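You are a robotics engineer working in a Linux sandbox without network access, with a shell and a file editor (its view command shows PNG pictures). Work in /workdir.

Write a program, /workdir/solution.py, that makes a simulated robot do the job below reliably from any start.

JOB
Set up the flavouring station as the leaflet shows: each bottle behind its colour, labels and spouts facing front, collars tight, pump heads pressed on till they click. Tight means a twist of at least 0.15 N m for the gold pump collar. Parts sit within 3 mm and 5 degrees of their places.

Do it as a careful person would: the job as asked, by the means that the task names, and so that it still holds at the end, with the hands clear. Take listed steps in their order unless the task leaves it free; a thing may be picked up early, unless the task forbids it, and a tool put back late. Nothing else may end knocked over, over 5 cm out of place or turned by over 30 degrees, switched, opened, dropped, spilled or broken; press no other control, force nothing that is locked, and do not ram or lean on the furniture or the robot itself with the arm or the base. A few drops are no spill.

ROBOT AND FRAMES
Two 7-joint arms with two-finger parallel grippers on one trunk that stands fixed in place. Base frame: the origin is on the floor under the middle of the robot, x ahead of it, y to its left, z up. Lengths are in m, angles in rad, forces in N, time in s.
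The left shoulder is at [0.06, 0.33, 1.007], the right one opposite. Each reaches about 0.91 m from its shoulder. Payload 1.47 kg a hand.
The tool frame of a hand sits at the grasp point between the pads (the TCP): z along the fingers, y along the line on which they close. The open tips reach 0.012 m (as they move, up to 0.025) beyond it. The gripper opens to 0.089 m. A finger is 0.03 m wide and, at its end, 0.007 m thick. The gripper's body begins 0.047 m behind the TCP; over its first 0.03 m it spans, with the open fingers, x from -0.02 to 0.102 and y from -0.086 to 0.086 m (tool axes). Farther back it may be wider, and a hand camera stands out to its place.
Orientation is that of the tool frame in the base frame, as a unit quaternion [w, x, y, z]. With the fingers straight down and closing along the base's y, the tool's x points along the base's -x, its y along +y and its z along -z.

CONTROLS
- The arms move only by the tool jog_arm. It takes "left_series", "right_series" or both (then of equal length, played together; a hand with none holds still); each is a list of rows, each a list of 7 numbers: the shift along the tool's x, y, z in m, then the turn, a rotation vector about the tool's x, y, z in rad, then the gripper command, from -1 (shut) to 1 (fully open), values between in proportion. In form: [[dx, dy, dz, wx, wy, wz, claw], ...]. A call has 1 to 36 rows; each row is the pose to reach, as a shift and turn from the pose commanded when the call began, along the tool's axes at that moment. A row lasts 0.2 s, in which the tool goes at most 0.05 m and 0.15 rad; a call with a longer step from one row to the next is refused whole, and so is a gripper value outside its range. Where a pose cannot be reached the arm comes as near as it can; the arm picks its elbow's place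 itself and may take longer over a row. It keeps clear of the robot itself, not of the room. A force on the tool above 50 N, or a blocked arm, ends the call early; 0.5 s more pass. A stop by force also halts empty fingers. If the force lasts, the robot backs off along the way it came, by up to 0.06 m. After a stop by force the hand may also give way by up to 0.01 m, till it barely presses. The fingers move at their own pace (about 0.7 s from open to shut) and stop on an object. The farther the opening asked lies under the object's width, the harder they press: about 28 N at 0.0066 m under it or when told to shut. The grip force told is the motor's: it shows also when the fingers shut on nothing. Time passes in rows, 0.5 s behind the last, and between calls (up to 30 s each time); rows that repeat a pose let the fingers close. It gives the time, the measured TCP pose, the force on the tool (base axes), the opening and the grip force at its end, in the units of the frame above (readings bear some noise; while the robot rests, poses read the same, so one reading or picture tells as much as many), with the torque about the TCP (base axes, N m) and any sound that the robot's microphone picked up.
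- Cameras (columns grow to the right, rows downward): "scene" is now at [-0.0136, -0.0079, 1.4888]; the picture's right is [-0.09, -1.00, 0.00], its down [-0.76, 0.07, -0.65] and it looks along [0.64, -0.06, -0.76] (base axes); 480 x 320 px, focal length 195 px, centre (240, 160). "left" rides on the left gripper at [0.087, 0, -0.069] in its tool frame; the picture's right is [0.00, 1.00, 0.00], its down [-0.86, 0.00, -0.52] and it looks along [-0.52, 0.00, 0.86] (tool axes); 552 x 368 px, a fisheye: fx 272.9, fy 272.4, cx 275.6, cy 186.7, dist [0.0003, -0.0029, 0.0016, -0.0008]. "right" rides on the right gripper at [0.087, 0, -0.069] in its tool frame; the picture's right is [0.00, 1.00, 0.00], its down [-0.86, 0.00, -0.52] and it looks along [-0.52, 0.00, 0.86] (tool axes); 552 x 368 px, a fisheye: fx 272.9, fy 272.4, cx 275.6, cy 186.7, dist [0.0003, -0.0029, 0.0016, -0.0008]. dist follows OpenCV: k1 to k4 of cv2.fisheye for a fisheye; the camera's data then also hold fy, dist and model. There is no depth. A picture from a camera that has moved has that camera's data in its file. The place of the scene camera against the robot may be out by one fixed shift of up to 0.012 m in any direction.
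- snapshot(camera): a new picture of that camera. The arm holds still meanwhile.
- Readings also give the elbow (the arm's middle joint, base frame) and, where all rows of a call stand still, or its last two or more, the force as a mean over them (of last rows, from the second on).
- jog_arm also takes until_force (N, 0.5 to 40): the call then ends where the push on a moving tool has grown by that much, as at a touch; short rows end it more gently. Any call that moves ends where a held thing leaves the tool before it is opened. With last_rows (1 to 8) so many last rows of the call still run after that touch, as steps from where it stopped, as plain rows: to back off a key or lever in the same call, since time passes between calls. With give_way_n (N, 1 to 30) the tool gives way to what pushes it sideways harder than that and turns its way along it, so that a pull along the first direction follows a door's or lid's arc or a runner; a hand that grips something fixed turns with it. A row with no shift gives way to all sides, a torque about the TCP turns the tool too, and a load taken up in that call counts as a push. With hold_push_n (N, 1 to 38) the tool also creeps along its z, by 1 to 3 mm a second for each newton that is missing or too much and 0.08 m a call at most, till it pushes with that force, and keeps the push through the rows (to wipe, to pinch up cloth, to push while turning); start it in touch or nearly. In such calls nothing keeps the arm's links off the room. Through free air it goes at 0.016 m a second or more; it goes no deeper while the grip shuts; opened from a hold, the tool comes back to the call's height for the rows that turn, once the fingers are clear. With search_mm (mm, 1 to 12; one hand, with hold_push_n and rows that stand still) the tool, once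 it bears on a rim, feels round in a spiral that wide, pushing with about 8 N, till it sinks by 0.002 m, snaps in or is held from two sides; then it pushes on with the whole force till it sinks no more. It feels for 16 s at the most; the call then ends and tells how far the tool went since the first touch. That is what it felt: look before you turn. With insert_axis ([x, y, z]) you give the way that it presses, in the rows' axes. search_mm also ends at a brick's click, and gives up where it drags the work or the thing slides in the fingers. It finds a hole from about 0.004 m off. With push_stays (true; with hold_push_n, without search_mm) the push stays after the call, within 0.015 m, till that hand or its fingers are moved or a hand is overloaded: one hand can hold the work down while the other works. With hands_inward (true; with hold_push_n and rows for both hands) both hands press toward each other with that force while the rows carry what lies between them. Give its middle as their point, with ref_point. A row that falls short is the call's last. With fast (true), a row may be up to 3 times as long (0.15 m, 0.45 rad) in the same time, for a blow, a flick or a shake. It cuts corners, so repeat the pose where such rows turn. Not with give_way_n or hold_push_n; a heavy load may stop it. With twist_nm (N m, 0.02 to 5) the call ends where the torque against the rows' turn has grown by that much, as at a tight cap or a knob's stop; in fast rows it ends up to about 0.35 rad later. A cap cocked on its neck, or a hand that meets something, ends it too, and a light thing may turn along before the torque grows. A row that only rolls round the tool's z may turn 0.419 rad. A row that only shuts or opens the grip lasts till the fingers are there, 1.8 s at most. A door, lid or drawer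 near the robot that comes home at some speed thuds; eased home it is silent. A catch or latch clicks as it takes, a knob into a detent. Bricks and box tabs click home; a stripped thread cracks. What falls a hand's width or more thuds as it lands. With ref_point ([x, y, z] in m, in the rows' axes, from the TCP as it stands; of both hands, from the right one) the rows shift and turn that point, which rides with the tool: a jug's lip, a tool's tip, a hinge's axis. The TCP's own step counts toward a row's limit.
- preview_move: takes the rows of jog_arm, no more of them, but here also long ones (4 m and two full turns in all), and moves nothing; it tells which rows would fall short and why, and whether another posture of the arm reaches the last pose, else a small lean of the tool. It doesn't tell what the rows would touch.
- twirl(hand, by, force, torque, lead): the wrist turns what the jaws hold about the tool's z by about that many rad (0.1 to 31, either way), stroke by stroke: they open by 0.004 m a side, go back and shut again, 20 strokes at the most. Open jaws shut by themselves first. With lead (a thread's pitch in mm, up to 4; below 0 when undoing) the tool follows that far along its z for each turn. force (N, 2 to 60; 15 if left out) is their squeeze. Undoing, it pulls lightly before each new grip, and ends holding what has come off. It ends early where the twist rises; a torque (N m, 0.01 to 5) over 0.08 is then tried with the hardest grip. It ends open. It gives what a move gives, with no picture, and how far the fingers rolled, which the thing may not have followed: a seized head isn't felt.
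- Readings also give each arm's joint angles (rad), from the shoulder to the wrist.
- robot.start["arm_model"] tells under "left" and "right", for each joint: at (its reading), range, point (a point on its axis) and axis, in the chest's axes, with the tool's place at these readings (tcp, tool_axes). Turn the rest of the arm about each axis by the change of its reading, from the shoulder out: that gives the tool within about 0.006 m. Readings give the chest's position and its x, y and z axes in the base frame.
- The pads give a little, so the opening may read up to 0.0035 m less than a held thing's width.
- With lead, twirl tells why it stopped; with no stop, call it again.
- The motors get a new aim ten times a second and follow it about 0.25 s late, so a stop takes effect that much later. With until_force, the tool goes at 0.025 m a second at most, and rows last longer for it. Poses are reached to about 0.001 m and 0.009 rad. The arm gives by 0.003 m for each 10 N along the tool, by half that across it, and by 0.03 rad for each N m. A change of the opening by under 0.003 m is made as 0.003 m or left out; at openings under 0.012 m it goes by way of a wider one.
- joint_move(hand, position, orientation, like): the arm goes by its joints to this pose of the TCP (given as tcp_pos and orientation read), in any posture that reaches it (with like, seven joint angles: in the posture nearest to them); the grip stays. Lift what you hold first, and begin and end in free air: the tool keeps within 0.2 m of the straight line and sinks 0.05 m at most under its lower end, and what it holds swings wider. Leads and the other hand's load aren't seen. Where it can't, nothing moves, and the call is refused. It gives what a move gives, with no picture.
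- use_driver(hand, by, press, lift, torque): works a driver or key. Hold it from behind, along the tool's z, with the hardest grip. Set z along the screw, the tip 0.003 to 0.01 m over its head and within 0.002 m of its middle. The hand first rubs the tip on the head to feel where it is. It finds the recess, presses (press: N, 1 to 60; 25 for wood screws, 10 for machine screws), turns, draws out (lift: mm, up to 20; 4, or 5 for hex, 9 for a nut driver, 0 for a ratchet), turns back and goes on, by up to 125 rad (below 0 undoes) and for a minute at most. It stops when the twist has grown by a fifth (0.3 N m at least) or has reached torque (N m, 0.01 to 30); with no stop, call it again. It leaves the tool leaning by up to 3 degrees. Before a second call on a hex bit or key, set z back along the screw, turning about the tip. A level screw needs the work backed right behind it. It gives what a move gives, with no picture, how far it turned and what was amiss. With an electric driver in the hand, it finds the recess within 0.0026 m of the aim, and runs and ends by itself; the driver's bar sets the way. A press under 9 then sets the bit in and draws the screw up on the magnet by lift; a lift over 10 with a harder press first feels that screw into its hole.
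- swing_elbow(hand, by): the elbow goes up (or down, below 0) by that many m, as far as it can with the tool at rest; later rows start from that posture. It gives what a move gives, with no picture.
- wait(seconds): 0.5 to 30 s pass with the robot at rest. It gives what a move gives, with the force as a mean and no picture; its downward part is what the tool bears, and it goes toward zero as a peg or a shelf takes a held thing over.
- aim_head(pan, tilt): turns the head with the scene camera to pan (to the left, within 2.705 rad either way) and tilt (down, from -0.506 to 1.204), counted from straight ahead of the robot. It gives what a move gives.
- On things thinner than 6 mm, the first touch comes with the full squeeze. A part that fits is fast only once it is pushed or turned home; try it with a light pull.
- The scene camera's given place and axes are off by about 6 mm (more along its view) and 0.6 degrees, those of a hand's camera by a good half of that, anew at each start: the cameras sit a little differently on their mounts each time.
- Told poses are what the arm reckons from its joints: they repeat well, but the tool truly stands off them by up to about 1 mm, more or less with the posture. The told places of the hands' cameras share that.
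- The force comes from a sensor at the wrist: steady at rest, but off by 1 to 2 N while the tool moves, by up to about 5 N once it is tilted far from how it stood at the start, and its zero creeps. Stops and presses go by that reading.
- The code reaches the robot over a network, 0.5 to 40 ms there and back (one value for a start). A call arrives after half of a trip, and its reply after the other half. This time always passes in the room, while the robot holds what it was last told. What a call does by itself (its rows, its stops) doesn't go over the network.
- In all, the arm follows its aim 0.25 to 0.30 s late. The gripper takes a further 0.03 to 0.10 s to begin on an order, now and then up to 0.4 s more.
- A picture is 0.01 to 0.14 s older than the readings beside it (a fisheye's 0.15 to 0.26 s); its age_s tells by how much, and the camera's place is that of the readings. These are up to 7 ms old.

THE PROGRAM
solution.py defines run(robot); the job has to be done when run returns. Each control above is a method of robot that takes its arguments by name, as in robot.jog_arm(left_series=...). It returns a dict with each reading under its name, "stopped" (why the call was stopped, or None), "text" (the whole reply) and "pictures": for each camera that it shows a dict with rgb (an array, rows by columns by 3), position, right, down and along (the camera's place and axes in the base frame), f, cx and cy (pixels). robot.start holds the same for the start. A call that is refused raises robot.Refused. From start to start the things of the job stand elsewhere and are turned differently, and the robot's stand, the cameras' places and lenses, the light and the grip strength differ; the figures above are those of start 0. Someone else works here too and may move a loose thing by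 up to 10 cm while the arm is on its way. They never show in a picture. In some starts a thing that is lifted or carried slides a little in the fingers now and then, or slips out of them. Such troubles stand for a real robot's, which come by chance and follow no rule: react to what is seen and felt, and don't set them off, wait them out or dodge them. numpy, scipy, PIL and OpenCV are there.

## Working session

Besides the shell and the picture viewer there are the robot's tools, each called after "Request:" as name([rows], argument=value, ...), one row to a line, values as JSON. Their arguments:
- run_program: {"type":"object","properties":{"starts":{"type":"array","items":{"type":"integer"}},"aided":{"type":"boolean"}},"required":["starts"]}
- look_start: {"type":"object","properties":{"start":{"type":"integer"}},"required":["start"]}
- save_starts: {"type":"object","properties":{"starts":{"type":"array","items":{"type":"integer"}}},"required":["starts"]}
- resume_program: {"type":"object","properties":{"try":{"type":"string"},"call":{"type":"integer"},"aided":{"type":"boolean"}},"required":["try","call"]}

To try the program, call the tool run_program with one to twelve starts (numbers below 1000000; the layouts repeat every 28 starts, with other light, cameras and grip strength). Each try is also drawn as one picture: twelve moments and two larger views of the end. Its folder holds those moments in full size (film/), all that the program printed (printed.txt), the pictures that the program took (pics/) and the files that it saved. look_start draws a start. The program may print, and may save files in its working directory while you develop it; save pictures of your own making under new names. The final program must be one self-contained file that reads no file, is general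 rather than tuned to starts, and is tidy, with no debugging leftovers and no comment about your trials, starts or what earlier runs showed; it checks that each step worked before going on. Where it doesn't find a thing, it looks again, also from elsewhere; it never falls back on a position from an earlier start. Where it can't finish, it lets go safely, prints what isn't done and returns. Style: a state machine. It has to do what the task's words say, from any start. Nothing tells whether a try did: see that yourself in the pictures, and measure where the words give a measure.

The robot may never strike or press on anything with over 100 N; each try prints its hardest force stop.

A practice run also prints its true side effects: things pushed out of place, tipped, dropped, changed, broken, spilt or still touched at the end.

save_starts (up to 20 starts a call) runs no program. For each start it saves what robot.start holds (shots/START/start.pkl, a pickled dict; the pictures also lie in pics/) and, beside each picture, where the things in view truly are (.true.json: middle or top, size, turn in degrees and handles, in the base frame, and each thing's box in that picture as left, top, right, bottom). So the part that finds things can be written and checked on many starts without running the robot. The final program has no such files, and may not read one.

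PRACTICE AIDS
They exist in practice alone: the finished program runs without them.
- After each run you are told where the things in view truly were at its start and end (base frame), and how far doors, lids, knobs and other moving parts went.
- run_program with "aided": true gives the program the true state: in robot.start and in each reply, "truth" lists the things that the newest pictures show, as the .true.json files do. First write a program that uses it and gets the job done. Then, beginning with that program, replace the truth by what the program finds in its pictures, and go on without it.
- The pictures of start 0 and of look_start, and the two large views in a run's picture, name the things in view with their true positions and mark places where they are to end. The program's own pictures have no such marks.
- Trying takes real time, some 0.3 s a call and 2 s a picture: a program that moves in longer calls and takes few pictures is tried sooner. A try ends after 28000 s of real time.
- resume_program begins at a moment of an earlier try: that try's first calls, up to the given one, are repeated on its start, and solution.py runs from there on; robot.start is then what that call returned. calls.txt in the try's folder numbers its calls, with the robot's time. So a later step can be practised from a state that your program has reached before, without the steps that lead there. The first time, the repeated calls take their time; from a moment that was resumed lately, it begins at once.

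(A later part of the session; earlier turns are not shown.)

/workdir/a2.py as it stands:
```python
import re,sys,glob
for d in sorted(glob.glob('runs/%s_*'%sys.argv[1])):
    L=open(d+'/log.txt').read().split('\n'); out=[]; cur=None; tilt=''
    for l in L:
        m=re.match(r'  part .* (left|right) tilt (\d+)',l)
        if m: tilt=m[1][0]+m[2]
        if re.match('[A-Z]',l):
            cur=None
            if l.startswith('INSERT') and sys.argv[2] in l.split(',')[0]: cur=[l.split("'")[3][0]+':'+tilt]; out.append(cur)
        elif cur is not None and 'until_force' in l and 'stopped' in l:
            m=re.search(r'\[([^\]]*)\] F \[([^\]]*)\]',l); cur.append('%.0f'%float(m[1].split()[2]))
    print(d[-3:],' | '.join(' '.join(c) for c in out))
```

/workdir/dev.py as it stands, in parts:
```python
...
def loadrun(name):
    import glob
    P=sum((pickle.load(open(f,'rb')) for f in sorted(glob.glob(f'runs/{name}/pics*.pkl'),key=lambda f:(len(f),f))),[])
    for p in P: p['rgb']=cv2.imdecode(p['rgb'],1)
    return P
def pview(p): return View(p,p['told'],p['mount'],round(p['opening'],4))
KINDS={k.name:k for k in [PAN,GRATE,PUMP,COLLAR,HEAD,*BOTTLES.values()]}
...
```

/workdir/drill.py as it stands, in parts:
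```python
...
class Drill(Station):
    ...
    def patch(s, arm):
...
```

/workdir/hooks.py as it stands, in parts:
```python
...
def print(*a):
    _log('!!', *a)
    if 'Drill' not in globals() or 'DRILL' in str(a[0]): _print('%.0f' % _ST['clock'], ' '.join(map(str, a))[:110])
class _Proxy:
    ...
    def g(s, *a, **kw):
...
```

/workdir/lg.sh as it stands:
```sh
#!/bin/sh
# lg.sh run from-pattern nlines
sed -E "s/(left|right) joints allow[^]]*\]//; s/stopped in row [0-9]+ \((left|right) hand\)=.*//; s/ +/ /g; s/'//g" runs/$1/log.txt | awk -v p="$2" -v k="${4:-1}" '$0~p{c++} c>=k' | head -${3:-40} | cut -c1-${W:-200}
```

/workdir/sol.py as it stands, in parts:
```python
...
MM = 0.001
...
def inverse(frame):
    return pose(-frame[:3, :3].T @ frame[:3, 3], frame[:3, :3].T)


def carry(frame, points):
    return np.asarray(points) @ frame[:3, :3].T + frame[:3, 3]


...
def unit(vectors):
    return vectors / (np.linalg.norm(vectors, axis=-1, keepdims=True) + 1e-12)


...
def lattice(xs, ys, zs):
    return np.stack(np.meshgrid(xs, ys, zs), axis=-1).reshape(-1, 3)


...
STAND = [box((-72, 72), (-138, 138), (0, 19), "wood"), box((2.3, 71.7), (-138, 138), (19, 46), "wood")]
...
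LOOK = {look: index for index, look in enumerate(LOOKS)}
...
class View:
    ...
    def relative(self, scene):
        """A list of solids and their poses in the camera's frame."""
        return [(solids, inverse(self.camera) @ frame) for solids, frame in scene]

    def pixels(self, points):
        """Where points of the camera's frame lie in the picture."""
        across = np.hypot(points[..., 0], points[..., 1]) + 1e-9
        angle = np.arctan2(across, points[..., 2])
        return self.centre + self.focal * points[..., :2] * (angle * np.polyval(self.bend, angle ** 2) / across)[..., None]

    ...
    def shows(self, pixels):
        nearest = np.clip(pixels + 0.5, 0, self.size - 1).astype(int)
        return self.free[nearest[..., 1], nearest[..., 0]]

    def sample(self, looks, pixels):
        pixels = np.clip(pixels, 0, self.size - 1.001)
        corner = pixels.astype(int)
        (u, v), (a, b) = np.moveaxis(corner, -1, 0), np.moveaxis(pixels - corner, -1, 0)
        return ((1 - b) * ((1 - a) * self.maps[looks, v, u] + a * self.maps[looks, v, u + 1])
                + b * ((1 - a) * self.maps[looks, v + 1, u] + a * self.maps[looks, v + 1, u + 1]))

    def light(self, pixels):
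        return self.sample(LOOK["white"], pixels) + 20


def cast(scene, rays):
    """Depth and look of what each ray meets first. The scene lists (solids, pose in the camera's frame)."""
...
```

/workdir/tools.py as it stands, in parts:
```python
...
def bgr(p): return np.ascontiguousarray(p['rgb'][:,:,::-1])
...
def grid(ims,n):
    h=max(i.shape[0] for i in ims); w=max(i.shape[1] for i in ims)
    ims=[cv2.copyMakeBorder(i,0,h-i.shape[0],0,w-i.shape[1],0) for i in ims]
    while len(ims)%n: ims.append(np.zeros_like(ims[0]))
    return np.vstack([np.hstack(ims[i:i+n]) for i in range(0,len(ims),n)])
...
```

```bash
cd /workdir && python3 a2.py 020 bottle; python3 a2.py 020 pump; python3 a2.py 020 collar;  python3 a2.py 020 head; W=170 ./lg.sh 020_start101 'INSERT.*bottle' 50
```

```text
100 b:r45 864 | r:l45 865 | g:l35 864 | o:l25 864
101 b:l40 897 900 898 900 896 900 900 901 898 901 900
102 b:l20 865 | r:l20 869 | g:l20 866 | o:l20 865
103 b:r45 896 896 865 | r:l45 895 897 864 | g:l35 865 | o:l25 902 902 872
104 
105 b:r45 897 898 865 | r:l45 895 898 865 | g:l35 865 | o:l25 864
106 b:l25 866 | r:l20 865 | g:l20 865 | o:l20 865
107 b:l20 903 903 900 903 903 904 896 903 904 903 904
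108 b:l50 896 898 865 | r:l35 897 900 897 895 897 900 900 900 900 900 899
109 b:l25 866 | r:l20 865 | g:l20 864 | o:l20 865
110 b:l20 865 | r:l20 899 901 869 | g:l20 864 | o:l20 864
111 b:l20 865 | r:l20 865 | g:l20 865 | o:l20 865
100 o:r40 921 | g:r30 921 | r:r25 921 | b:r20 921
101 
102 o:l20 922 | g:r25 922 | r:r20 923 | b:r20 922
103 o:r40 922 | g:r30 923 | r:r25 925 | b:r20 922
104 
105 o:r40 921 | g:r30 922 | r:r25 924 | b:r20 921
106 o:r25 922 | g:r20 922 | r:r20 922 | b:r20 922
107 
108 
109 o:r25 922 | g:r20 922 | r:r20 921 | b:r20 921
110 o:l20 921 | g:r30 922 | r:r20 922 | b:r20 921
111 o:l20 922 | g:l30 923 | r:r30 922 | b:r25 922
100 b:r20 917 | r:l40 916 | g:l30 918 | o:l25 918
101 
102 b:l15 917 | r:l15 918 | g:l15 918 | o:l20 922
103 b:r20 931 | r:l40 919 | g:l30 919 | o:l25 918
104 
105 b:r20 918 | r:l40 918 | g:l35 918 | o:l25 921
106 b:l20 919 | r:l15 918 | g:l15 918 | o:l15 918
107 
108 
109 b:l20 918 | r:l15 917 | g:l15 917 | o:l15 917
110 b:l15 917 | r:l15 917 | g:l20 917 | o:l20 917
111 b:l20 918 | r:l20 918 | g:l20 918 | o:l20 918
100 b:r25 956 | r:l45 955 | g:l35 955 | o:l30 954
101 
102 b:l20 955 | r:l15 954 | g:l15 954 | o:l15 954
103 b:r25 956 | r:l45 955 | g:l35 954 | o:l30 956
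104 
105 b:r25 956 | r:l45 953 | g:l35 954 | o:l30 956
106 b:l25 957 | r:l15 955 | g:l15 954 | o:l15 954
107 
108 
109 b:l25 956 | r:l15 954 | g:l15 955 | o:l15 954
110 b:l15 954 | r:l15 954 | g:l15 956 | o:l20 955
111 b:l25 956 | r:l20 956 | g:l20 955 | o:l20 956
INSERT (blue bottle, blue)
 #453 636.7 jog_ l n=8 [771.1 -43.1 923.7] F [-0.6 -0.9 -0.9] T 0.12 -0.01 0.09 op 48.3 J [ 0.7 0.9 -0.3 1.1 -0.2 0.6 0.8] 
 #454 639.5 jog_ l n=12 {until_force: 3.5} [770.9 -43.7 896.8] F [-0.9 -2.2 -1.2] T 0.00 0.05 0.08 op 48.0 J [ 0.7 0.9 -0.3 1.1 -0.2 0.5 0.8] stopped in row 
 #455 641.0 jog_ l n=5 [772.2 -41.6 904.3] F [-0.5 -0.9 -0.7] T 0.13 0.02 0.11 op 48.0 J [ 0.7 0.9 -0.3 1.1 -0.2 0.5 0.8] 
 #456 642.0 jog_ l n=2 [772.7 -42.5 904.4] F [-0.4 -1. -0.2] T 0.13 0.06 0.11 op 48.0 J [ 0.7 0.9 -0.3 1.1 -0.2 0.5 0.8] 
 #457 643.0 jog_ l n=2 [772.8 -42.3 902.3] F [-0.8 -0.9 -0.9] T 0.12 -0.03 0.09 op 48.0 J [ 0.7 0.9 -0.3 1.1 -0.2 0.5 0.8] 
 #458 644.3 jog_ l n=5 {until_force: 3.5} [773.1 -42.6 900.4] F [-0.4 -1. 1. ] T 0.08 -0.05 0.11 op 48.0 J [ 0.7 0.9 -0.3 1.1 -0.2 0.5 0.8] stopped in row 
 #459 645.8 jog_ l n=5 [768.7 -43. 906.5] F [-0.5 -0.8 -1. ] T 0.11 -0.02 0.09 op 48.0 J [ 0.7 0.9 -0.3 1.2 -0.2 0.5 0.8] 
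 #460 647.5 jog_ l n=7 {until_force: 3.5} [769.2 -43.2 898. ] F [ 1. -1.8 0.5] T 0.07 -0.17 0.07 op 48.0 J [ 0.7 0.9 -0.3 1.2 -0.2 0.5 0.8] stopped in row 
 #461 649.1 jog_ l n=5 [770.2 -40.4 904. ] F [-0.5 -1. -0.8] T 0.14 0.00 0.12 op 48.0 J [ 0.7 0.9 -0.3 1.2 -0.2 0.5 0.8] 
 #462 650.0 jog_ l n=2 [770.2 -40.5 904.1] F [-0.4 -1.1 -0.8] T 0.14 0.02 0.12 op 48.0 J [ 0.7 0.9 -0.3 1.2 -0.2 0.5 0.8] 
 #463 650.9 jog_ l n=2 [770.3 -40.3 903.6] F [-0.7 -1.1 -0.6] T 0.15 0.01 0.12 op 48.0 J [ 0.7 0.9 -0.3 1.2 -0.2 0.5 0.8] 
 #464 652.4 jog_ l n=6 {until_force: 3.5} [770.4 -40.9 900.2] F [-0.8 -1.3 1. ] T 0.18 -0.07 0.13 op 48.0 J [ 0.7 0.9 -0.3 1.2 -0.2 0.5 0.8] stopped in row 
 #465 653.9 jog_ l n=5 [770.2 -44.6 906. ] F [-0.6 -1. -0.6] T 0.13 0.01 0.11 op 48.0 J [ 0.7 0.9 -0.3 1.1 -0.2 0.5 0.8] 
 #466 654.9 jog_ l n=2 [770.2 -44.6 906.1] F [-0.6 -0.8 -0.6] T 0.11 0.02 0.10 op 48.0 J [ 0.7 0.9 -0.3 1.1 -0.2 0.5 0.8] 
 #467 655.8 jog_ l n=2 [771. -44.3 906.4] F [-0.7 -1.2 -0.8] T 0.15 -0.01 0.13 op 48.0 J [ 0.7 0.9 -0.3 1.1 -0.2 0.5 0.8] 
 #468 657.5 jog_ l n=7 {until_force: 3.5} [770.9 -44.2 896.5] F [-0.5 -1. -0.9] T 0.15 0.01 0.11 op 48.0 J [ 0.7 0.9 -0.3 1.1 -0.2 0.5 0.8] stopped in row 
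 #469 659.2 jog_ l n=5 [774.4 -43.2 903.8] F [-0.7 -1. -0.9] T 0.13 -0.03 0.11 op 48.0 J [ 0.7 0.9 -0.3 1.1 -0.2 0.5 0.8] 
 #470 660.2 jog_ l n=2 [775.7 -43. 903.5] F [-0.7 -1.1 -0.8] T 0.14 -0.01 0.12 op 48.0 J [ 0.7 0.9 -0.3 1.1 -0.2 0.5 0.8] 
 #471 661.1 jog_ l n=2 [774.9 -43.1 902.9] F [-0.5 -1.1 -0.7] T 0.14 0.02 0.12 op 48.0 J [ 0.7 0.9 -0.3 1.1 -0.2 0.5 0.8] 
 #472 662.4 jog_ l n=5 {until_force: 3.5} [775.4 -43.6 900.4] F [-0.6 -0.9 0.7] T 0.10 -0.05 0.11 op 48.0 J [ 0.7 1. -0.3 1.1 -0.2 0.5 0.8] stopped in row 
 #473 663.9 jog_ l n=5 [765.4 -42.1 906.4] F [-0.6 -1.3 -0.8] T 0.16 0.00 0.14 op 48.0 J [ 0.8 0.9 -0.3 1.2 -0.2 0.5 0.8] 
 #474 664.9 jog_ l n=2 [765.8 -42.8 906.7] F [-0.5 -1.1 -0.8] T 0.14 0.01 0.12 op 48.0 J [ 0.8 0.9 -0.3 1.2 -0.2 0.5 0.8] 
 #475 665.8 jog_ l n=2 [766.1 -42.3 905.8] F [-0.4 -1. -1. ] T 0.13 0.00 0.11 op 48.0 J [ 0.8 0.9 -0.3 1.2 -0.2 0.5 0.8] 
 #476 667.3 jog_ l n=6 {until_force: 3.5} [766.5 -42.8 900.3] F [-0.8 -0.9 1. ] T 0.10 0.02 0.11 op 48.0 J [ 0.8 0.9 -0.3 1.2 -0.2 0.5 0.8] stopped in row 
 #477 669.0 jog_ l n=5 [773.5 -39.3 906. ] F [-0.6 -1. -0.8] T 0.13 0.01 0.12 op 48.0 J [ 0.7 0.9 -0.3 1.1 -0.2 0.5 0.8] 
 #478 670.0 jog_ l n=2 [773.5 -39.3 906.1] F [-0.6 -0.9 -0.8] T 0.12 -0.01 0.11 op 48.0 J [ 0.7 0.9 -0.3 1.1 -0.2 0.5 0.8] 
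 #479 671.6 jog_ l n=2 [772.9 -39.9 906.9] F [-0.5 -0.5 -0.9] T 0.09 0.01 0.07 op 48.0 J [ 0.7 0.9 -0.3 1.1 -0.2 0.5 0.8] 
 #480 673.2 jog_ l n=7 {until_force: 3.5} [773.6 -40. 900.6] F [-0.2 -1.4 0.9] T 0.11 -0.06 0.14 op 48.0 J [ 0.7 0.9 -0.3 1.1 -0.2 0.5 0.8] stopped in row 
 #481 674.8 jog_ l n=5 [767.4 -45.4 905.8] F [-0.7 -1.5 -0.7] T 0.19 0.00 0.16 op 48.0 J [ 0.8 0.9 -0.3 1.2 -0.2 0.5 0.8] 
 #482 675.7 jog_ l n=2 [767.6 -45.4 906.2] F [-0.7 -1.4 -0.8] T 0.18 -0.01 0.15 op 48.0 J [ 0.8 0.9 -0.3 1.2 -0.2 0.5 0.8] 
 #483 676.6 jog_ l n=2 [768. -46. 906.9] F [-0.8 -1. -0.8] T 0.15 -0.03 0.12 op 48.0 J [ 0.8 0.9 -0.3 1.1 -0.2 0.5 0.8] 
 #484 678.4 jog_ l n=7 {until_force: 3.5} [768.4 -45. 898.2] F [ 1.6 -1. -0.2] T 0.18 -0.24 0.08 op 48.0 J [ 0.8 0.9 -0.3 1.2 -0.2 0.5 0.8] stopped in row 
 #485 679.9 jog_ l n=5 [772.8 -46.5 904.1] F [-0.5 -1. -0.8] T 0.14 0.01 0.11 op 48.0 J [ 0.7 0.9 -0.3 1.1 -0.2 0.5 0.8] 
 #486 680.8 jog_ l n=2 [772.9 -46.4 904.6] F [-0.4 -1.3 -0.9] T 0.17 0.01 0.14 op 48.0 J [ 0.7 0.9 -0.3 1.1 -0.2 0.5 0.8] 
 #487 681.8 jog_ l n=2 [774.1 -46.1 904.9] F [-0.6 -1.1 -0.9] T 0.15 -0.01 0.13 op 48.0 J [ 0.7 0.9 -0.3 1.1 -0.2 0.5 0.8] 
 #488 683.2 jog_ l n=6 {until_force: 3.5} [774. -46. 900.7] F [ 0.1 -1.4 1.1] T 0.14 -0.09 0.16 op 48.0 J [ 0.7 1. -0.3 1.1 -0.2 0.5 0.8] stopped in row 
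 #489 684.8 jog_ l n=5 [767.2 -39.5 906.4] F [-0.5 -1. -0.7] T 0.14 0.01 0.11 op 48.0 J [ 0.7 0.9 -0.3 1.2 -0.2 0.5 0.8] 
 #490 685.7 jog_ l n=2 [767.3 -39.6 906.5] F [-0.4 -1.1 -0.9] T 0.16 0.01 0.13 op 48.0 J [ 0.7 0.9 -0.3 1.2 -0.2 0.5 0.8] 
 #491 686.6 jog_ l n=2 [767.3 -39.5 906.5] F [-0.4 -1.2 -0.8] T 0.17 0.01 0.13 op 48.0 J [ 0.7 0.9 -0.3 1.2 -0.2 0.5 0.8] 
 #492 688.2 jog_ l n=7 {until_force: 3.5} [767.7 -40.2 900.3] F [-1. -1.4 0.9] T 0.20 -0.05 0.14 op 48.0 J [ 0.8 0.9 -0.3 1.2 -0.2 0.5 0.8] stopped in row 
!! insert: the blue bottle catches 34 mm above its place
RECOVER (blue bottle, blue)
 #493 689.3 jog_ l n=3 [767.8 -40.2 900.3] F [-1. -1.4 0.9] T 0.19 -0.03 0.15 op 48.0 J [ 0.8 0.9 -0.3 1.2 -0.2 0.5 0.8] 
 #494 690.5 jog_ l n=3 [767.5 -39.7 915.2] F [-0.4 -0.9 -0.9] T 0.13 0.01 0.10 op 48.0 J [ 0.7 0.9 -0.3 1.2 -0.2 0.5 0.8] 
 #495 691.3 join l n=0 [767.9 -39.8 927.6] F [-0.8 -1.2 -1.1] T 0.15 -0.04 0.13 op 48.0 J [ 0.7 0.9 -0.3 1.2 -0.2 0.6 0.8] 
 #496 692.5 join l n=0 [723.7 -16.7 928. ] F [-0.4 -1.4 -0.7] T 0.17 0.03 0.14 op 48.0 J [ 0.8 0.7 -0.3 1.5 -0.4 0.4 0.9] 
 #497 693.7 join l n=0 [680.8 7.7 928.7] F [-0.5 -1.1 -0.8] T 0.15 0.00 0.13 op 48.0 J [ 0.8 0.5 -0.3 1.7 -0.6 0.4 1. ] 
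 #498 694.9 join l n=0 [593.7 55.7 928.8] F [-0.6 -1.6 -0.7] T 0.21 -0.01 0.17 op 48.0 J [ 0.8 0.2 -0.4 2.1 -0.9 0.3 1.3] 
 #499 696.1 join l n=0 [594.3 56.3 916.8] F [-0.7 -0.9 -1. ] T 0.13 -0.02 0.11 op 48.0 J [ 1.3 0.3 -0.8 2.2 -0.7 0.2 1.2] 
```

```bash
cd /workdir && python3 a5.py 020_start101 020_start104 020_start107 020_start100 020_start102 020_start103 | cut -c1-260; grep -l "tuck: " runs/020_*/printed.txt; grep -h ":" runs/020_start1{00,02,03,05,06,09,10,11}/printed.txt
```

```text
101 TUCK ('drip pa
    | feel z-17.3 nudge->[-0.9 5.2] F[-0.2 -2.3 0.6] T[-1 -4 -3] | feel z-23.1 nudge->[-3.8 3.5] F[ 2.2 -1.1 0. ] T[ 1 -8 -3] | feel z-22.1 | feel! z-24.9   dip True height 0.6
101 TUCK ('grate',
    | feel z-16.3 nudge->[ 0.3 12.9] F[ 0.2 -0.3 0.7] T[11 4 2]   dip False height 17.4
    | feel z-17.7 nudge->[-0.2 19.9] F[0.1 0. 0. ] T[1 1 0]   dip False height 17.7
101 TUCK ('grate',
    | feel z-17.8 nudge->[ 1.1 -9.2] F[0. 2.7 0.7] T[ 0 3 -5] | feel z-22.1 nudge->[-3.2 -7.9] F[2.3 1.2 0.8] T[ 2 -2 -10] | feel z-25.2 | feel z-35.7   dip True height -2.1
104 TUCK ('drip pa
    | feel z-17.6 nudge->[0.2 6. ] F[ 0.5 -1.6 0. ] T[0 4 1] | feel z-22.8 nudge->[-2.6 3.6] F[ 2.3 -0.1 -0.1] T[ 0 -1 4] | feel z-22.3 | feel! z-25.5   dip True height 0.4
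104 TUCK ('grate',
    | feel z-18.0 nudge->[0.3 6.7] F[ 0.3 -2.2 0. ] T[-11 8 5] | feel z-22.5 nudge->[-4.6 5.1] F[2.6 0.3 1.4] T[-9 -3 10] | feel z-25.0 Fz0.6 | feel! z-28.9   dip False height 4.6
    | feel z-17.5 nudge->[ 0. 19.7] F[0.1 0.2 0.9] T[-5 8 -1]   dip False height 17.4
104 TUCK ('grate',
    | feel z-16.8 nudge->[ 0.1 -10.8] F[ 0.1 -0.1 0.4] T[-4 3 0]   dip False height 17.6
    | feel z-18.0 nudge->[ 0.7 -12.1] F[0. 1.7 0.1] T[14 4 -1] | feel z-22.0 nudge->[ -5. -10.4] F[ 1.7 -0.5 0.5] T[ 6 0 -9] | feel z-24.6 | feel z-35.7   dip True height -1.8
107 TUCK ('drip pa
    | feel z-16.5 Fz1.0 Fz0.9 nudge->[-0.7 5.2] F[-0.9 -2.4 1.1] T[3 0 0] | feel z-21.3 Fz2.9   dip False height 9.0
    | feel z-16.6 nudge->[-0.2 8.4] F[-0.1 -2.6 0.5] T[-1 8 -2] | feel z-21.0 Fz1.0 nudge->[-2.1 7. ] F[ 1.5 -0.2 3.4] T[9 3 3] | feel z-20.7 Fz4.2   dip False height 4.3
107 TUCK ('drip pa
    | feel z-17.9 nudge->[ 0.8 -5.3] F[0. 2.5 0.6] T[3 2 2] | feel z-21.9 nudge->[-2.4 -4.2] F[1.3 0.1 0.6] T[ 0 -8 3] | feel z-22.1 | feel! z-25.4   dip True height -0.0
107 TUCK ('grate',
    | feel z-17.1 nudge->[0.3 6.8] F[ 0.3 -2.8 0.4] T[0 2 4] | feel z-21.5 nudge->[-3.5 4.7] F[1.7 0. 0.1] T[-1 -1 14] | feel z-23.2 | feel z-34.0   dip True height -1.0
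100 TUCK ('drip pa
    | feel z-17.9 nudge->[-0.1 5.8] F[ 0.1 -1.9 0.4] T[-1 -2 -2] | feel z-22.5 nudge->[-2.6 4.2] F[2.6 0.1 0.4] T[-2 -9 -7] | feel z-22.2 | feel! z-25.1   dip True height 0.6
100 TUCK ('grate',
    | feel z-17.0 nudge->[1. 7.1] F[ 0.1 -2. -0.3] T[-13 2 1] | feel z-21.8 nudge->[-3.6 5.5] F[ 1.5 -2.1 0.4] T[ -6 -1 -15] | feel z-23.4 Fz3.2   dip False height 9.8
    | feel z-18.3 nudge->[ 1. 10.] F[ 0.1 -2.5 0.6] T[-4 1 2] | feel z-21.8 nudge->[-6.9 8.7] F[ 3. -1.9 -0.3] T[-10 -5 -10] | feel z-24.9 Fz0.8 | feel! z-34.1   dip True height -0.6
102 TUCK ('drip pa
    | feel z-17.6 nudge->[0. 5.5] F[-0.7 -2.9 -0.4] T[-10 0 0] | feel z-22.0 nudge->[-2.9 3.9] F[2.5 0.1 1.1] T[ 5 -8 -6] | feel z-21.8 | feel z-25.6   dip True height -0.0
102 TUCK ('grate',
    | feel z-16.7 nudge->[0.9 4.6] F[ 0. -2.6 0.6] T[-2 1 5] | feel z-21.6 Fz-0.7 Fz-0.6 nudge->[-4.1 3.2] F[ 1.1 -2.5 -0.5] T[-11 -6 3] | feel z-24.4 | feel! z-24.4   dip False height 9.0
    | feel z-17.1 nudge->[-0.3 9.5] F[-0.1 -2.6 0.8] T[-1 1 4] | feel z-21.9 nudge->[-7.4 8.1] F[ 1.7 -2.2 0.4] T[ 1 -6 8] | feel z-24.6 | feel! z-29.7   dip False height 3.6
102 TUCK ('grate',
    | feel z-18.3 nudge->[-0.8 -8.6] F[ 0.8 2.4 -0.2] T[8 0 2] | feel z-22.1 nudge->[-3.5 -7. ] F[ 1.6 -0.4 0.5] T[ 5 -3 -9] | feel z-25.6 | feel z-35.3   dip True height -1.6
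103 TUCK ('drip pa
    | feel z-17.7 Fz1.2 Fz1.1 nudge->[-0.1 6.3] F[ 0.4 -1.9 0.7] T[6 4 2] | feel z-20.5 Fz3.7   dip False height 10.1
    | feel z-16.7 Fz1.4 Fz1.4 nudge->[-0.6 9.8] F[-1. -2.9 0.8] T[11 -3 -2] | feel z-19.8 Fz3.2   dip False height 10.2
103 TUCK ('drip pa
    | feel z-17.2 nudge->[-1. 5.3] F[ 0.1 -2.6 0.3] T[ 5 -1 0] | feel z-21.8 nudge->[-3.8 3.3] F[ 2. -0.1 -0.2] T[ 5 -8 1] | feel z-22.4 | feel! z-24.8   dip True height 0.7
103 TUCK ('grate',
    | feel z-17.4 nudge->[0.7 5.9] F[-0.3 -2.3 0.9] T[-5 -2 1] | feel z-21.7 nudge->[-2.9 4.2] F[2.5 0. 1.3] T[ 6 -6 1] | feel z-24.9 | feel! z-34.2   dip True height -1.3
runs/020_start101/printed.txt
runs/020_start102/printed.txt
runs/020_start103/printed.txt
runs/020_start104/printed.txt
runs/020_start107/printed.txt
runs/020_start111/printed.txt
427 close_in: the green bottle has been moved
282 tuck: the grate does not go into its place
89 close_in: the drip pan has been moved
195 tuck: the drip pan does not go into its place
360 close_in: the green bottle has been moved
382 close_in: the green bottle has been moved
282 tuck: the grate does not go into its place
```

```bash
cd /workdir
OMP_NUM_THREADS=1 python3 - <<'E'
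from dev import *
A=loadrun('020_start104'); B=loadrun('020_start107')
cv2.imwrite('v/a.png',grid([bgr(p) for p in (A[42],A[43],A[53],A[54],B[31],B[32])],3))
for r in ('101','104','107','108'):
    P=loadrun('020_start'+r)
    print(r,[(k,(carry(inverse(P[k]['stand']),P[k]['note'])*1e3).round().astype(int).tolist()) for k in [k for k,p in enumerate(P) if p['tag']=='look_twice'][::2]][:16])
E
grep -h inspected runs/020_start10[1478]/log.txt | cut -c1-130 | head -70
```

```text
101 [(19, [-141, 0, 0]), (21, [-141, 0, 12]), (23, [69, -72, 12]), (25, [-110, 0, 0]), (27, [40, -102, 12]), (29, [-100, 300, 0]), (31, [-124, 162, 12]), (33, [92, 263, 12]), (35, [-100, -300, 0]), (37, [104, -187, 12]), (39, [-141, 0, 0]), (49, [-138, 0, 0]), (51, [-138, 3, 71]), (54, [-139, 2, 0]), (56, [-139, 2, 71]), (58, [-166, 51, 0])]
104 [(19, [-140, 1, 0]), (21, [-140, 1, 12]), (23, [34, -89, 12]), (25, [-110, 0, 0]), (27, [40, -138, 12]), (29, [-100, 300, 0]), (42, [-95, 71, 0]), (44, [-53, -64, 71]), (47, [-40, -124, 0]), (49, [20, -97, 71]), (51, [41, -40, 71]), (53, [-123, 66, 70]), (55, [-45, -4, 55]), (57, [-38, 66, 39]), (59, [-61, -75, 86]), (62, [38, -99, 79])]
107 [(14, [-139, 1, 0]), (16, [-139, 1, 12]), (31, [-139, 0, 0]), (33, [-49, -3, 71]), (36, [-41, 78, 0]), (38, [22, -99, 71]), (40, [40, -30, 71]), (42, [-46, 80, 55]), (44, [-46, -21, 55]), (46, [-70, 10, 117]), (49, [-17, 5, 0]), (51, [58, -94, 71]), (53, [43, -37, 71]), (55, [-37, -23, 39]), (58, [-70, 18, 0]), (60, [37, 97, 71])]
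108 [(27, [-139, 0, 0]), (29, [-142, 3, 71]), (31, [-139, -61, 0]), (33, [-145, 5, 71]), (35, [-139, 0, 0]), (37, [-139, 0, 71]), (39, [-148, -60, 0]), (41, [-136, 12, 71]), (43, [-225, -159, 71]), (45, [-137, 13, 39]), (47, [-140, 0, 0]), (49, [-143, 0, 71]), (52, [-141, -1, 0]), (54, [-141, -1, 71]), (57, [-140, -1, 0]), (59, [-143, -1, 71])]
  inspected [600.2  55.9 763. ] share 0.61 at [-140.3    1.2    7.6] z [  1.  -1. 100.] x [100.  -2.  -1.] -
  inspected [810.2 -16.1 763. ] share 0.20 at [ 71.6 -64.7  20.2] z [-7. -8. 99.] x [73. 67. 11.] -
  inspected [780.7 -46.3 763. ] share 0.20 at [ 24.7 -93.4  25.1] z [ 66. -34.  68.] x [ 62. -28. -74.] -
  inspected [615.8 217.8 763. ] share 0.27 at [-135.   149.4   25.3] z [  3.  -8. 100.] x [100.  -3.  -3.] -
  inspected [831.8 319.8 763. ] share 0.07 at [ 90.7 271.7  39.9] z [  1.  -1. 100.] x [100.  -4.  -1.] -
  inspected [ 845.6 -130.2  763. ] share 0.17 at [ 100.9 -200.3   44.2] z [  2.   6. 100.] x [78. 63. -6.] -
  inspected [600.4  58.3 822. ] share 0.72 at [-137.     1.8   65.1] z [   3.   -0. -100.] x [100.   1.   3.] -
  inspected [600.1  57.5 822. ] share 0.72 at [-137.6    1.6   65.6] z [   2.    1. -100.] x [-100.   -4.   -2.] -
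  inspected [686.5 160.1 822. ] share 0.48 at [-28.7  91.5  34.5] z [ 14.  96. -24.] x [-87.   0. -49.] -
  inspected [611.5  43.1 822. ] share 0.39 at [-133.3  -11.4   70.2] z [ -4.  -6. 100.] x [-85. -52.  -7.] -
  inspected [606.5  46.5 805.8] share 0.61 at [-132.    -7.1   27.3] z [-51.  86.   0.] x [   3.    2. -100.] -
  inspected [602.9  58.  822. ] share 0.71 at [-135.3    2.1   66.5] z [   2.    0. -100.] x [100.  -0.   2.] -
  inspected [684.2 157.7 822. ] share 0.45 at [-52.1 104.   69.7] z [-30. -12.  95.] x [-8. 99. 10.] -
  inspected [612.2  43.7 822. ] share 0.37 at [-124.1   -4.7   41. ] z [-52.  84. -17.] x [60. 50. 62.] -
  inspected [599.4  47.1 805.8] share 0.55 at [-130.4   -7.8   26. ] z [-51.  86.   0.] x [86. 51.  1.] -
  inspected [646.2  39.3 759. ] share 0.35 at [-120.3   -9.9   33.3] z [-50.  80. -32.] x [-63.  -9.  77.] -
  inspected [615.  257.7 868.2] share 0.22 at [-95.9 199.6  83.3] z [-92.  38.   0.] x [ -1.  -2. 100.] -
  inspected [661.8 281.1 805.8] share 0.23 at [-64.9 231.7  29.6] z [-24.  96.  12.] x [-97. -23.  -7.] -
  inspected [596.   62.4 822. ] share 0.71 at [-140.     5.2   66. ] z [   2.    0. -100.] x [ 99. -16.   2.] -
  inspected [597.2  63.6 822. ] share 0.74 at [-140.     5.3   65.6] z [   3.    1. -100.] x [ 99. -16.   2.] -
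  inspected [683.4 157.  822. ] share 0.74 at [-62.3  95.9  88.4] z [-45. -15.  88.] x [-89.  -4. -46.] -
  inspected [778.2 155.9 822. ] share 0.34 at [52.  90.8 48.5] z [ 12.  99. -10.] x [-46.  14.  88.] -
  inspected [778.2  26.9 822. ] share 0.37 at [ 23.6 -37.   77.9] z [   0. -100.   -0.] x [88.  0. 47.] -
  inspected [607.6  47.7 790.2] share 0.66 at [-132.3   -4.5   32.1] z [-87.  46. -19.] x [-46. -89.  -4.] -
  inspected [688.2  53.6 822. ] share 0.47 at [-39.  -14.6  42.8] z [  7. -99. -13.] x [-27. -14.  95.] -
  inspected [598.2  59.6 822. ] share 0.69 at [-139.7    1.4   65.6] z [   2.   -0. -100.] x [ 99. -16.   2.] -
  inspected [550.1   5.5 761.9] share 0.69 at [-138.5   -0.1    6.8] z [ -0.  -2. 100.] x [100.   0.   0.] -
  inspected [724.1 -84.5 761.9] share 0.17 at [  21.1 -101.    39.2] z [28. -5. 96.] x [ 96.   1. -28.] -
  inspected [ 729.7 -133.1  761.9] share 0.20 at [  30.3 -127.5   12. ] z [  3. -12.  99.] x [  8. -99. -12.] -
  inspected [637.1 -59.3 820.9] share 0.60 at [-36.3 -57.6  31. ] z [  6.  99. -10.] x [-52.  12.  84.] -
  inspected [709.3 -92.2 820.9] share 0.35 at [ 31.5 -87.2  36.8] z [ 58. -81.  -8.] x [-49. -42.  76.] -
  inspected [730.3 -35.2 820.9] share 0.47 at [ 63.4 -35.9  25.7] z [ -1. 100.   0.] x [-99.  -1. -13.] -
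  inspected [566.3  70.8 820.3] share 0.41 at [-116.1   83.1   39.1] z [-10. -99.   6.] x [-67.  11.  73.] -
  inspected [644.3   0.6 804.7] share 0.54 at [-40.2   7.8  60.6] z [ 58. -23. -78.] x [-11. -97.  20.] -
  inspected [652.1  70.8 789.1] share 0.56 at [-32.8  59.3  26.6] z [   2. -100.    1.] x [77.  2. 64.] -
  inspected [628.7 -69.6 835.9] share 0.74 at [-53.  -83.5  72. ] z [-54.  26.  80.] x [ 11.  97. -24.] -
  inspected [727.7 -94.1 828.9] share 0.34 at [ 61.  -96.7  57.3] z [   5.   -3. -100.] x [-36.  93.  -5.] -
  inspected [732.6 -35.9 820.9] share 0.47 at [ 63.7 -35.3  25.6] z [ -2. 100.   2.] x [-100.   -2.   -1.] -
  inspected [566.2  86.3 804.7] share 0.66 at [-125.1   85.1   25.1] z [  -9. -100.   -0.] x [ -2.   0. 100.] -
  inspected [729.6 105.  820.9] share 0.37 at [34.2 97.3 73.2] z [  7.  -7. 100.] x [-9. 99.  8.] -
  inspected [546.6   9.  820.9] share 0.77 at [-140.9    1.    63.7] z [   3.    1. -100.] x [ 87. -50.   2.] -
  inspected [641.    7.2 820.9] share 0.56 at [-37.  -14.1  27.7] z [  6.  99. -14.] x [-89.  -1. -46.] -
  inspected [638.   37.2 820.9] share 0.59 at [-36.   37.7  31.2] z [  6. -99.  -9.] x [83.  0. 55.] -
  inspected [724.5 103.2 820.9] share 0.42 at [17.  98.9 90.5] z [-42. -31.  85.] x [-13.  95.  28.] -
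  inspected [742.5  97.2 820.9] share 0.42 at [33.2 96.4 76.4] z [11. -8. 99.] x [-8. 99.  9.] -
  inspected [543.1  -5.  789.1] share 0.55 at [-147.3   -6.2   26. ] z [35. 94.  1.] x [ 94. -35.  -1.] -
  inspected [652.3  96.4 789.1] share 0.44 at [-46.   79.8  48.9] z [  4. 100.  -5.] x [-38.   6.  92.] -
  inspected [636.7   2.8 820.3] share 0.57 at [-36.5  -4.9  29.6] z [  -1. -100.    4.] x [-54.   4.  84.] -
  inspected [725.9  36.9 820.9] share 0.43 at [49.7 27.8 41.7] z [  1. 100.  -4.] x [-100.    1.   -6.] -
  inspected [725.9 102.9 820.9] share 0.43 at [53.3 83.6 38.9] z [ 33.  83. -45.] x [42. 30. 86.] -
  inspected [547.5  -8.3 789.1] share 0.54 at [-146.9   -6.2   25.5] z [35. 94.  0.] x [ 94. -35.  -1.] -
  inspected [648.9  93.1 789.1] share 0.55 at [-35.5  86.4  28.2] z [  6.  99. -11.] x [-53.  12.  84.] -
  inspected [648.9 -47.3 789.1] share 0.55 at [-37.8 -49.1  32.5] z [  -2. -100.    9.] x [-50.   9.  86.] -
  inspected [648.9  22.9 789.1] share 0.52 at [-36.4   6.5  29.1] z [   2. -100.   -4.] x [-57.  -4.  82.] -
  inspected [551.2 105.3 762.1] share 0.99 at [-138.2    0.9    7.2] z [ -7.   1. 100.] x [100.  -0.   7.] -
  inspected [640.9 101.4 821.1] share 0.56 at [-35.1  11.8  29.6] z [  9. -98. -17.] x [-84.   1. -54.] -
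  inspected [712.    4.9 821.1] share 0.40 at [ 39.3 -88.9  39.1] z [ 32. -85. -42.] x [-55. -53.  65.] -
  inspected [730.   73.9 821.1] share 0.38 at [ 43.5 -37.9  51. ] z [  0. 100.  -0.] x [15.  0. 99.] -
  inspected [644.  184.7 804.9] share 0.48 at [-36.1  76.7  32. ] z [  2. 100.  -3.] x [-55.   4.  84.] -
  inspected [644.   83.3 804.9] share 0.52 at [-33.7 -14.   29.1] z [ -2. 100.   7.] x [-63.  -6.  78.] -
  inspected [620.6 114.5 867.3] share 0.65 at [-51.2  21.2  87.8] z [-52.  24.  82.] x [85.  3. 53.] -
  inspected [748.8  10.3 821.1] share 0.49 at [ 91.7 -96.5  40. ] z [-96.   1. -26.] x [  1. 100.  -2.] -
  inspected [733.8  67.3 821.1] share 0.45 at [ 47.3 -36.2  28. ] z [  6.  99. -15.] x [-89.  12.  43.] -
  inspected [653.2  80.9 789.3] share 0.57 at [-35.  -16.   54.6] z [ 56. -31. -76.] x [-20. -95.  24.] -
  inspected [722.6 190.3 821.1] share 0.40 at [15.7 97.9 93. ] z [-42. -35.  84.] x [90. -5. 43.] -
  inspected [737.6 187.3 821.1] share 0.32 at [58.9 83.1 41.3] z [48. 88. -9.] x [-54.  37.  76.] -
  inspected [620.4  88.7 851.7] share 0.56 at [-45.3   2.4  73.3] z [ 54. -24. -81.] x [-12. -97.  21.] -
  inspected [651.6 182.3 789.3] share 0.43 at [-31.4  86.7  52.6] z [ 55.  37. -75.] x [-79.  -7. -61.] -
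  inspected [651.6  65.3 789.3] share 0.38 at [-34.6 -35.7  35.6] z [  1. 100.  -1.] x [-76.   1.  64.] -
  inspected [573.6 307.1 867.3] share 0.29 at [-93.  215.9 100.6] z [-25.   7.  97.] x [  -5. -100.    6.] -
```

View /workdir/v/a.png

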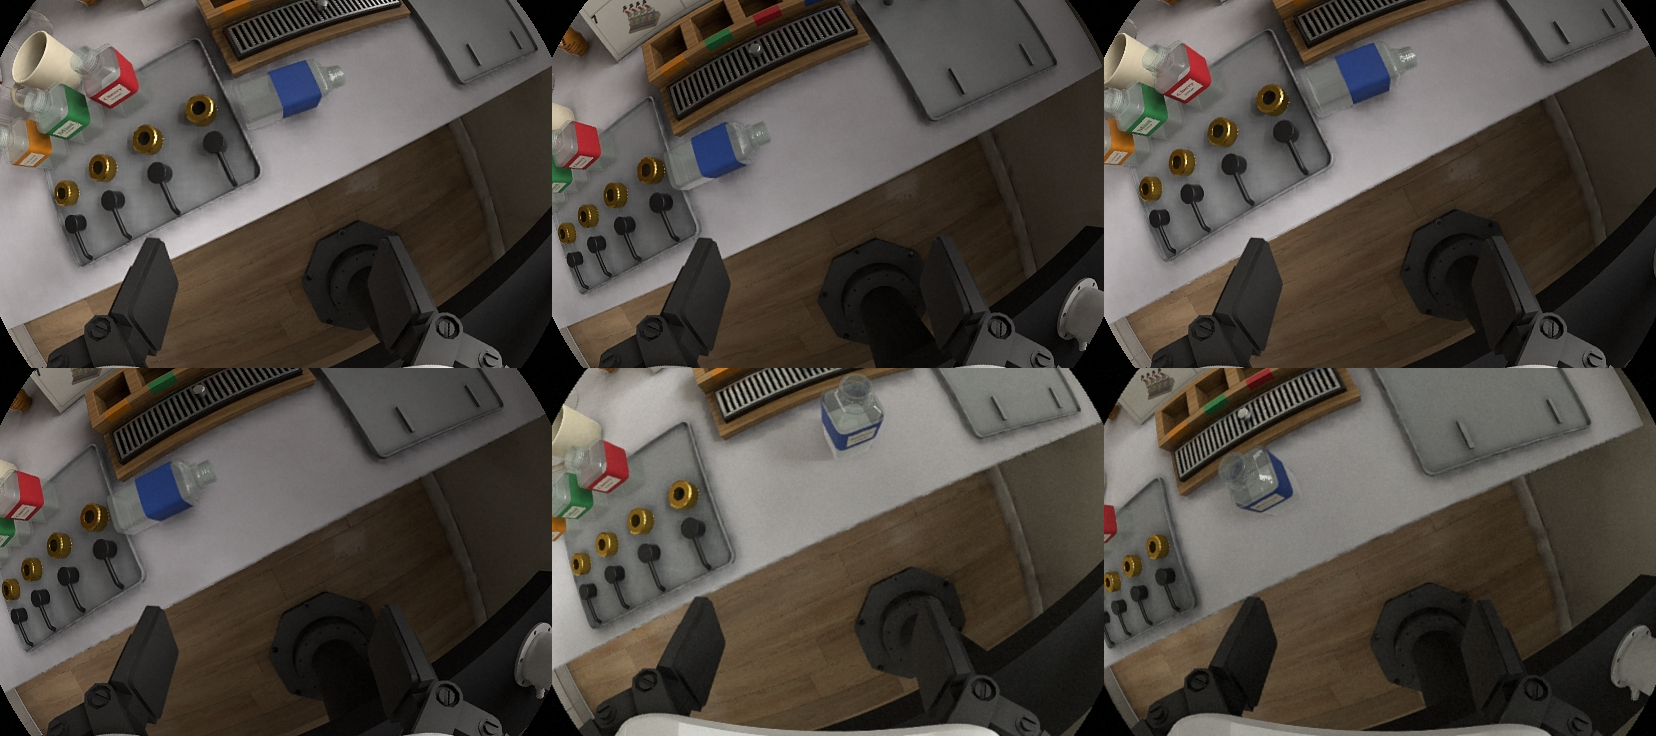

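```bash
cd /workdir && cat > s14.py <<'E'
from dev import *
import collections
PTS=lattice(np.arange(-21,22,7),np.arange(-21,22,7),np.arange(25,110,6))*MM
R=collections.defaultdict(list)
for s in range(100,112):
    P=loadrun('020_start%d'%s)
    for k,p in enumerate(P):
        if p['tag'] not in('locate',) or not p['part'] or 'bottle' not in p['part'][0]: continue
        if k+1>=len(P) or P[k+1]['tag']!='close_in': continue
        v=pview(p); kind=KINDS[p['part'][0]]; F=P[k+1]['part'][1]; L=inverse(v.camera)@F
        rays=unit(carry(L,PTS)); px=v.pixels(rays); d,lk=cast([(kind.detail,L)],rays); ok=v.shows(px)&np.isfinite(d)
        c=kind.patch[0]; val=v.sample(LOOK[c],px)/v.light(px)
        for n in (c,'white','shiny'):
            m=ok&(lk==LOOK[n])
            if m.sum()>5: R[c,n].append(np.percentile(val[m],[20,50,80]))
        w=cast(v.relative([(STAND,p['stand'])]),r2:=v.rays(g:=lattice(np.arange(5,550,8.),np.arange(5,360,8.),[0])[:,:2]))[1]==LOOK['wood']
        w&=v.shows(g)
        if w.sum()>5: R[c,'wood'].append(np.percentile(v.sample(LOOK[c],g[w])/v.light(g[w]),[20,50,80]))
for k in sorted(R): a=np.array(R[k]); print(k,len(a),'min',a.min(0),'med',np.median(a,0),'max',a.max(0))
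E
OMP_NUM_THREADS=1 python3 s14.py
```

```text
('blue', 'blue') 13 min [0.15 0.34 0.57] med [0.29 0.6  0.82] max [0.42 0.77 0.97]
('blue', 'shiny') 13 min [-0.06 -0.04  0.02] med [-0.03 -0.02  0.03] max [-0.02 -0.    0.05]
('blue', 'white') 13 min [-0.11 -0.09 -0.03] med [-0.09 -0.06  0.  ] max [-0.07 -0.04  0.1 ]
('blue', 'wood') 13 min [-1.01 -0.69 -0.06] med [-0.88 -0.59 -0.03] max [-0.83 -0.47  0.02]
('green', 'green') 11 min [0.13 0.25 0.37] med [0.27 0.49 0.68] max [0.31 0.59 0.74]
('green', 'shiny') 11 min [0.04 0.05 0.08] med [0.05 0.06 0.09] max [0.05 0.06 0.1 ]
('green', 'white') 11 min [-0.    0.02  0.09] med [0.02 0.05 0.1 ] max [0.07 0.08 0.14]
('green', 'wood') 11 min [-0.44 -0.33 -0.04] med [-0.41 -0.27 -0.02] max [-0.39 -0.19  0.01]
('orange', 'orange') 8 min [0.52 0.81 1.12] med [0.64 0.99 1.34] max [0.75 1.2  1.47]
('orange', 'shiny') 8 min [-0.13 -0.1   0.07] med [-0.12 -0.07  0.12] max [-0.11 -0.05  0.16]
('orange', 'white') 8 min [0.09 0.12 0.2 ] med [0.12 0.16 0.25] max [0.19 0.21 0.38]
('orange', 'wood') 8 min [-0.04  0.38  0.77] med [0.15 0.52 0.8 ] max [0.2  0.68 0.8 ]
('red', 'red') 9 min [0.1  0.2  0.37] med [0.28 0.59 0.87] max [0.42 0.74 0.99]
('red', 'shiny') 9 min [-0.08 -0.06 -0.02] med [-0.07 -0.06 -0.01] max [-0.07 -0.05  0.03]
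('red', 'white') 9 min [-0.02  0.    0.04] med [-0.01  0.01  0.06] max [0.01 0.03 0.12]
('red', 'wood') 9 min [-0.06 -0.03 -0.01] med [-0.04 -0.02  0.  ] max [-0.03 -0.01  0.01]
```

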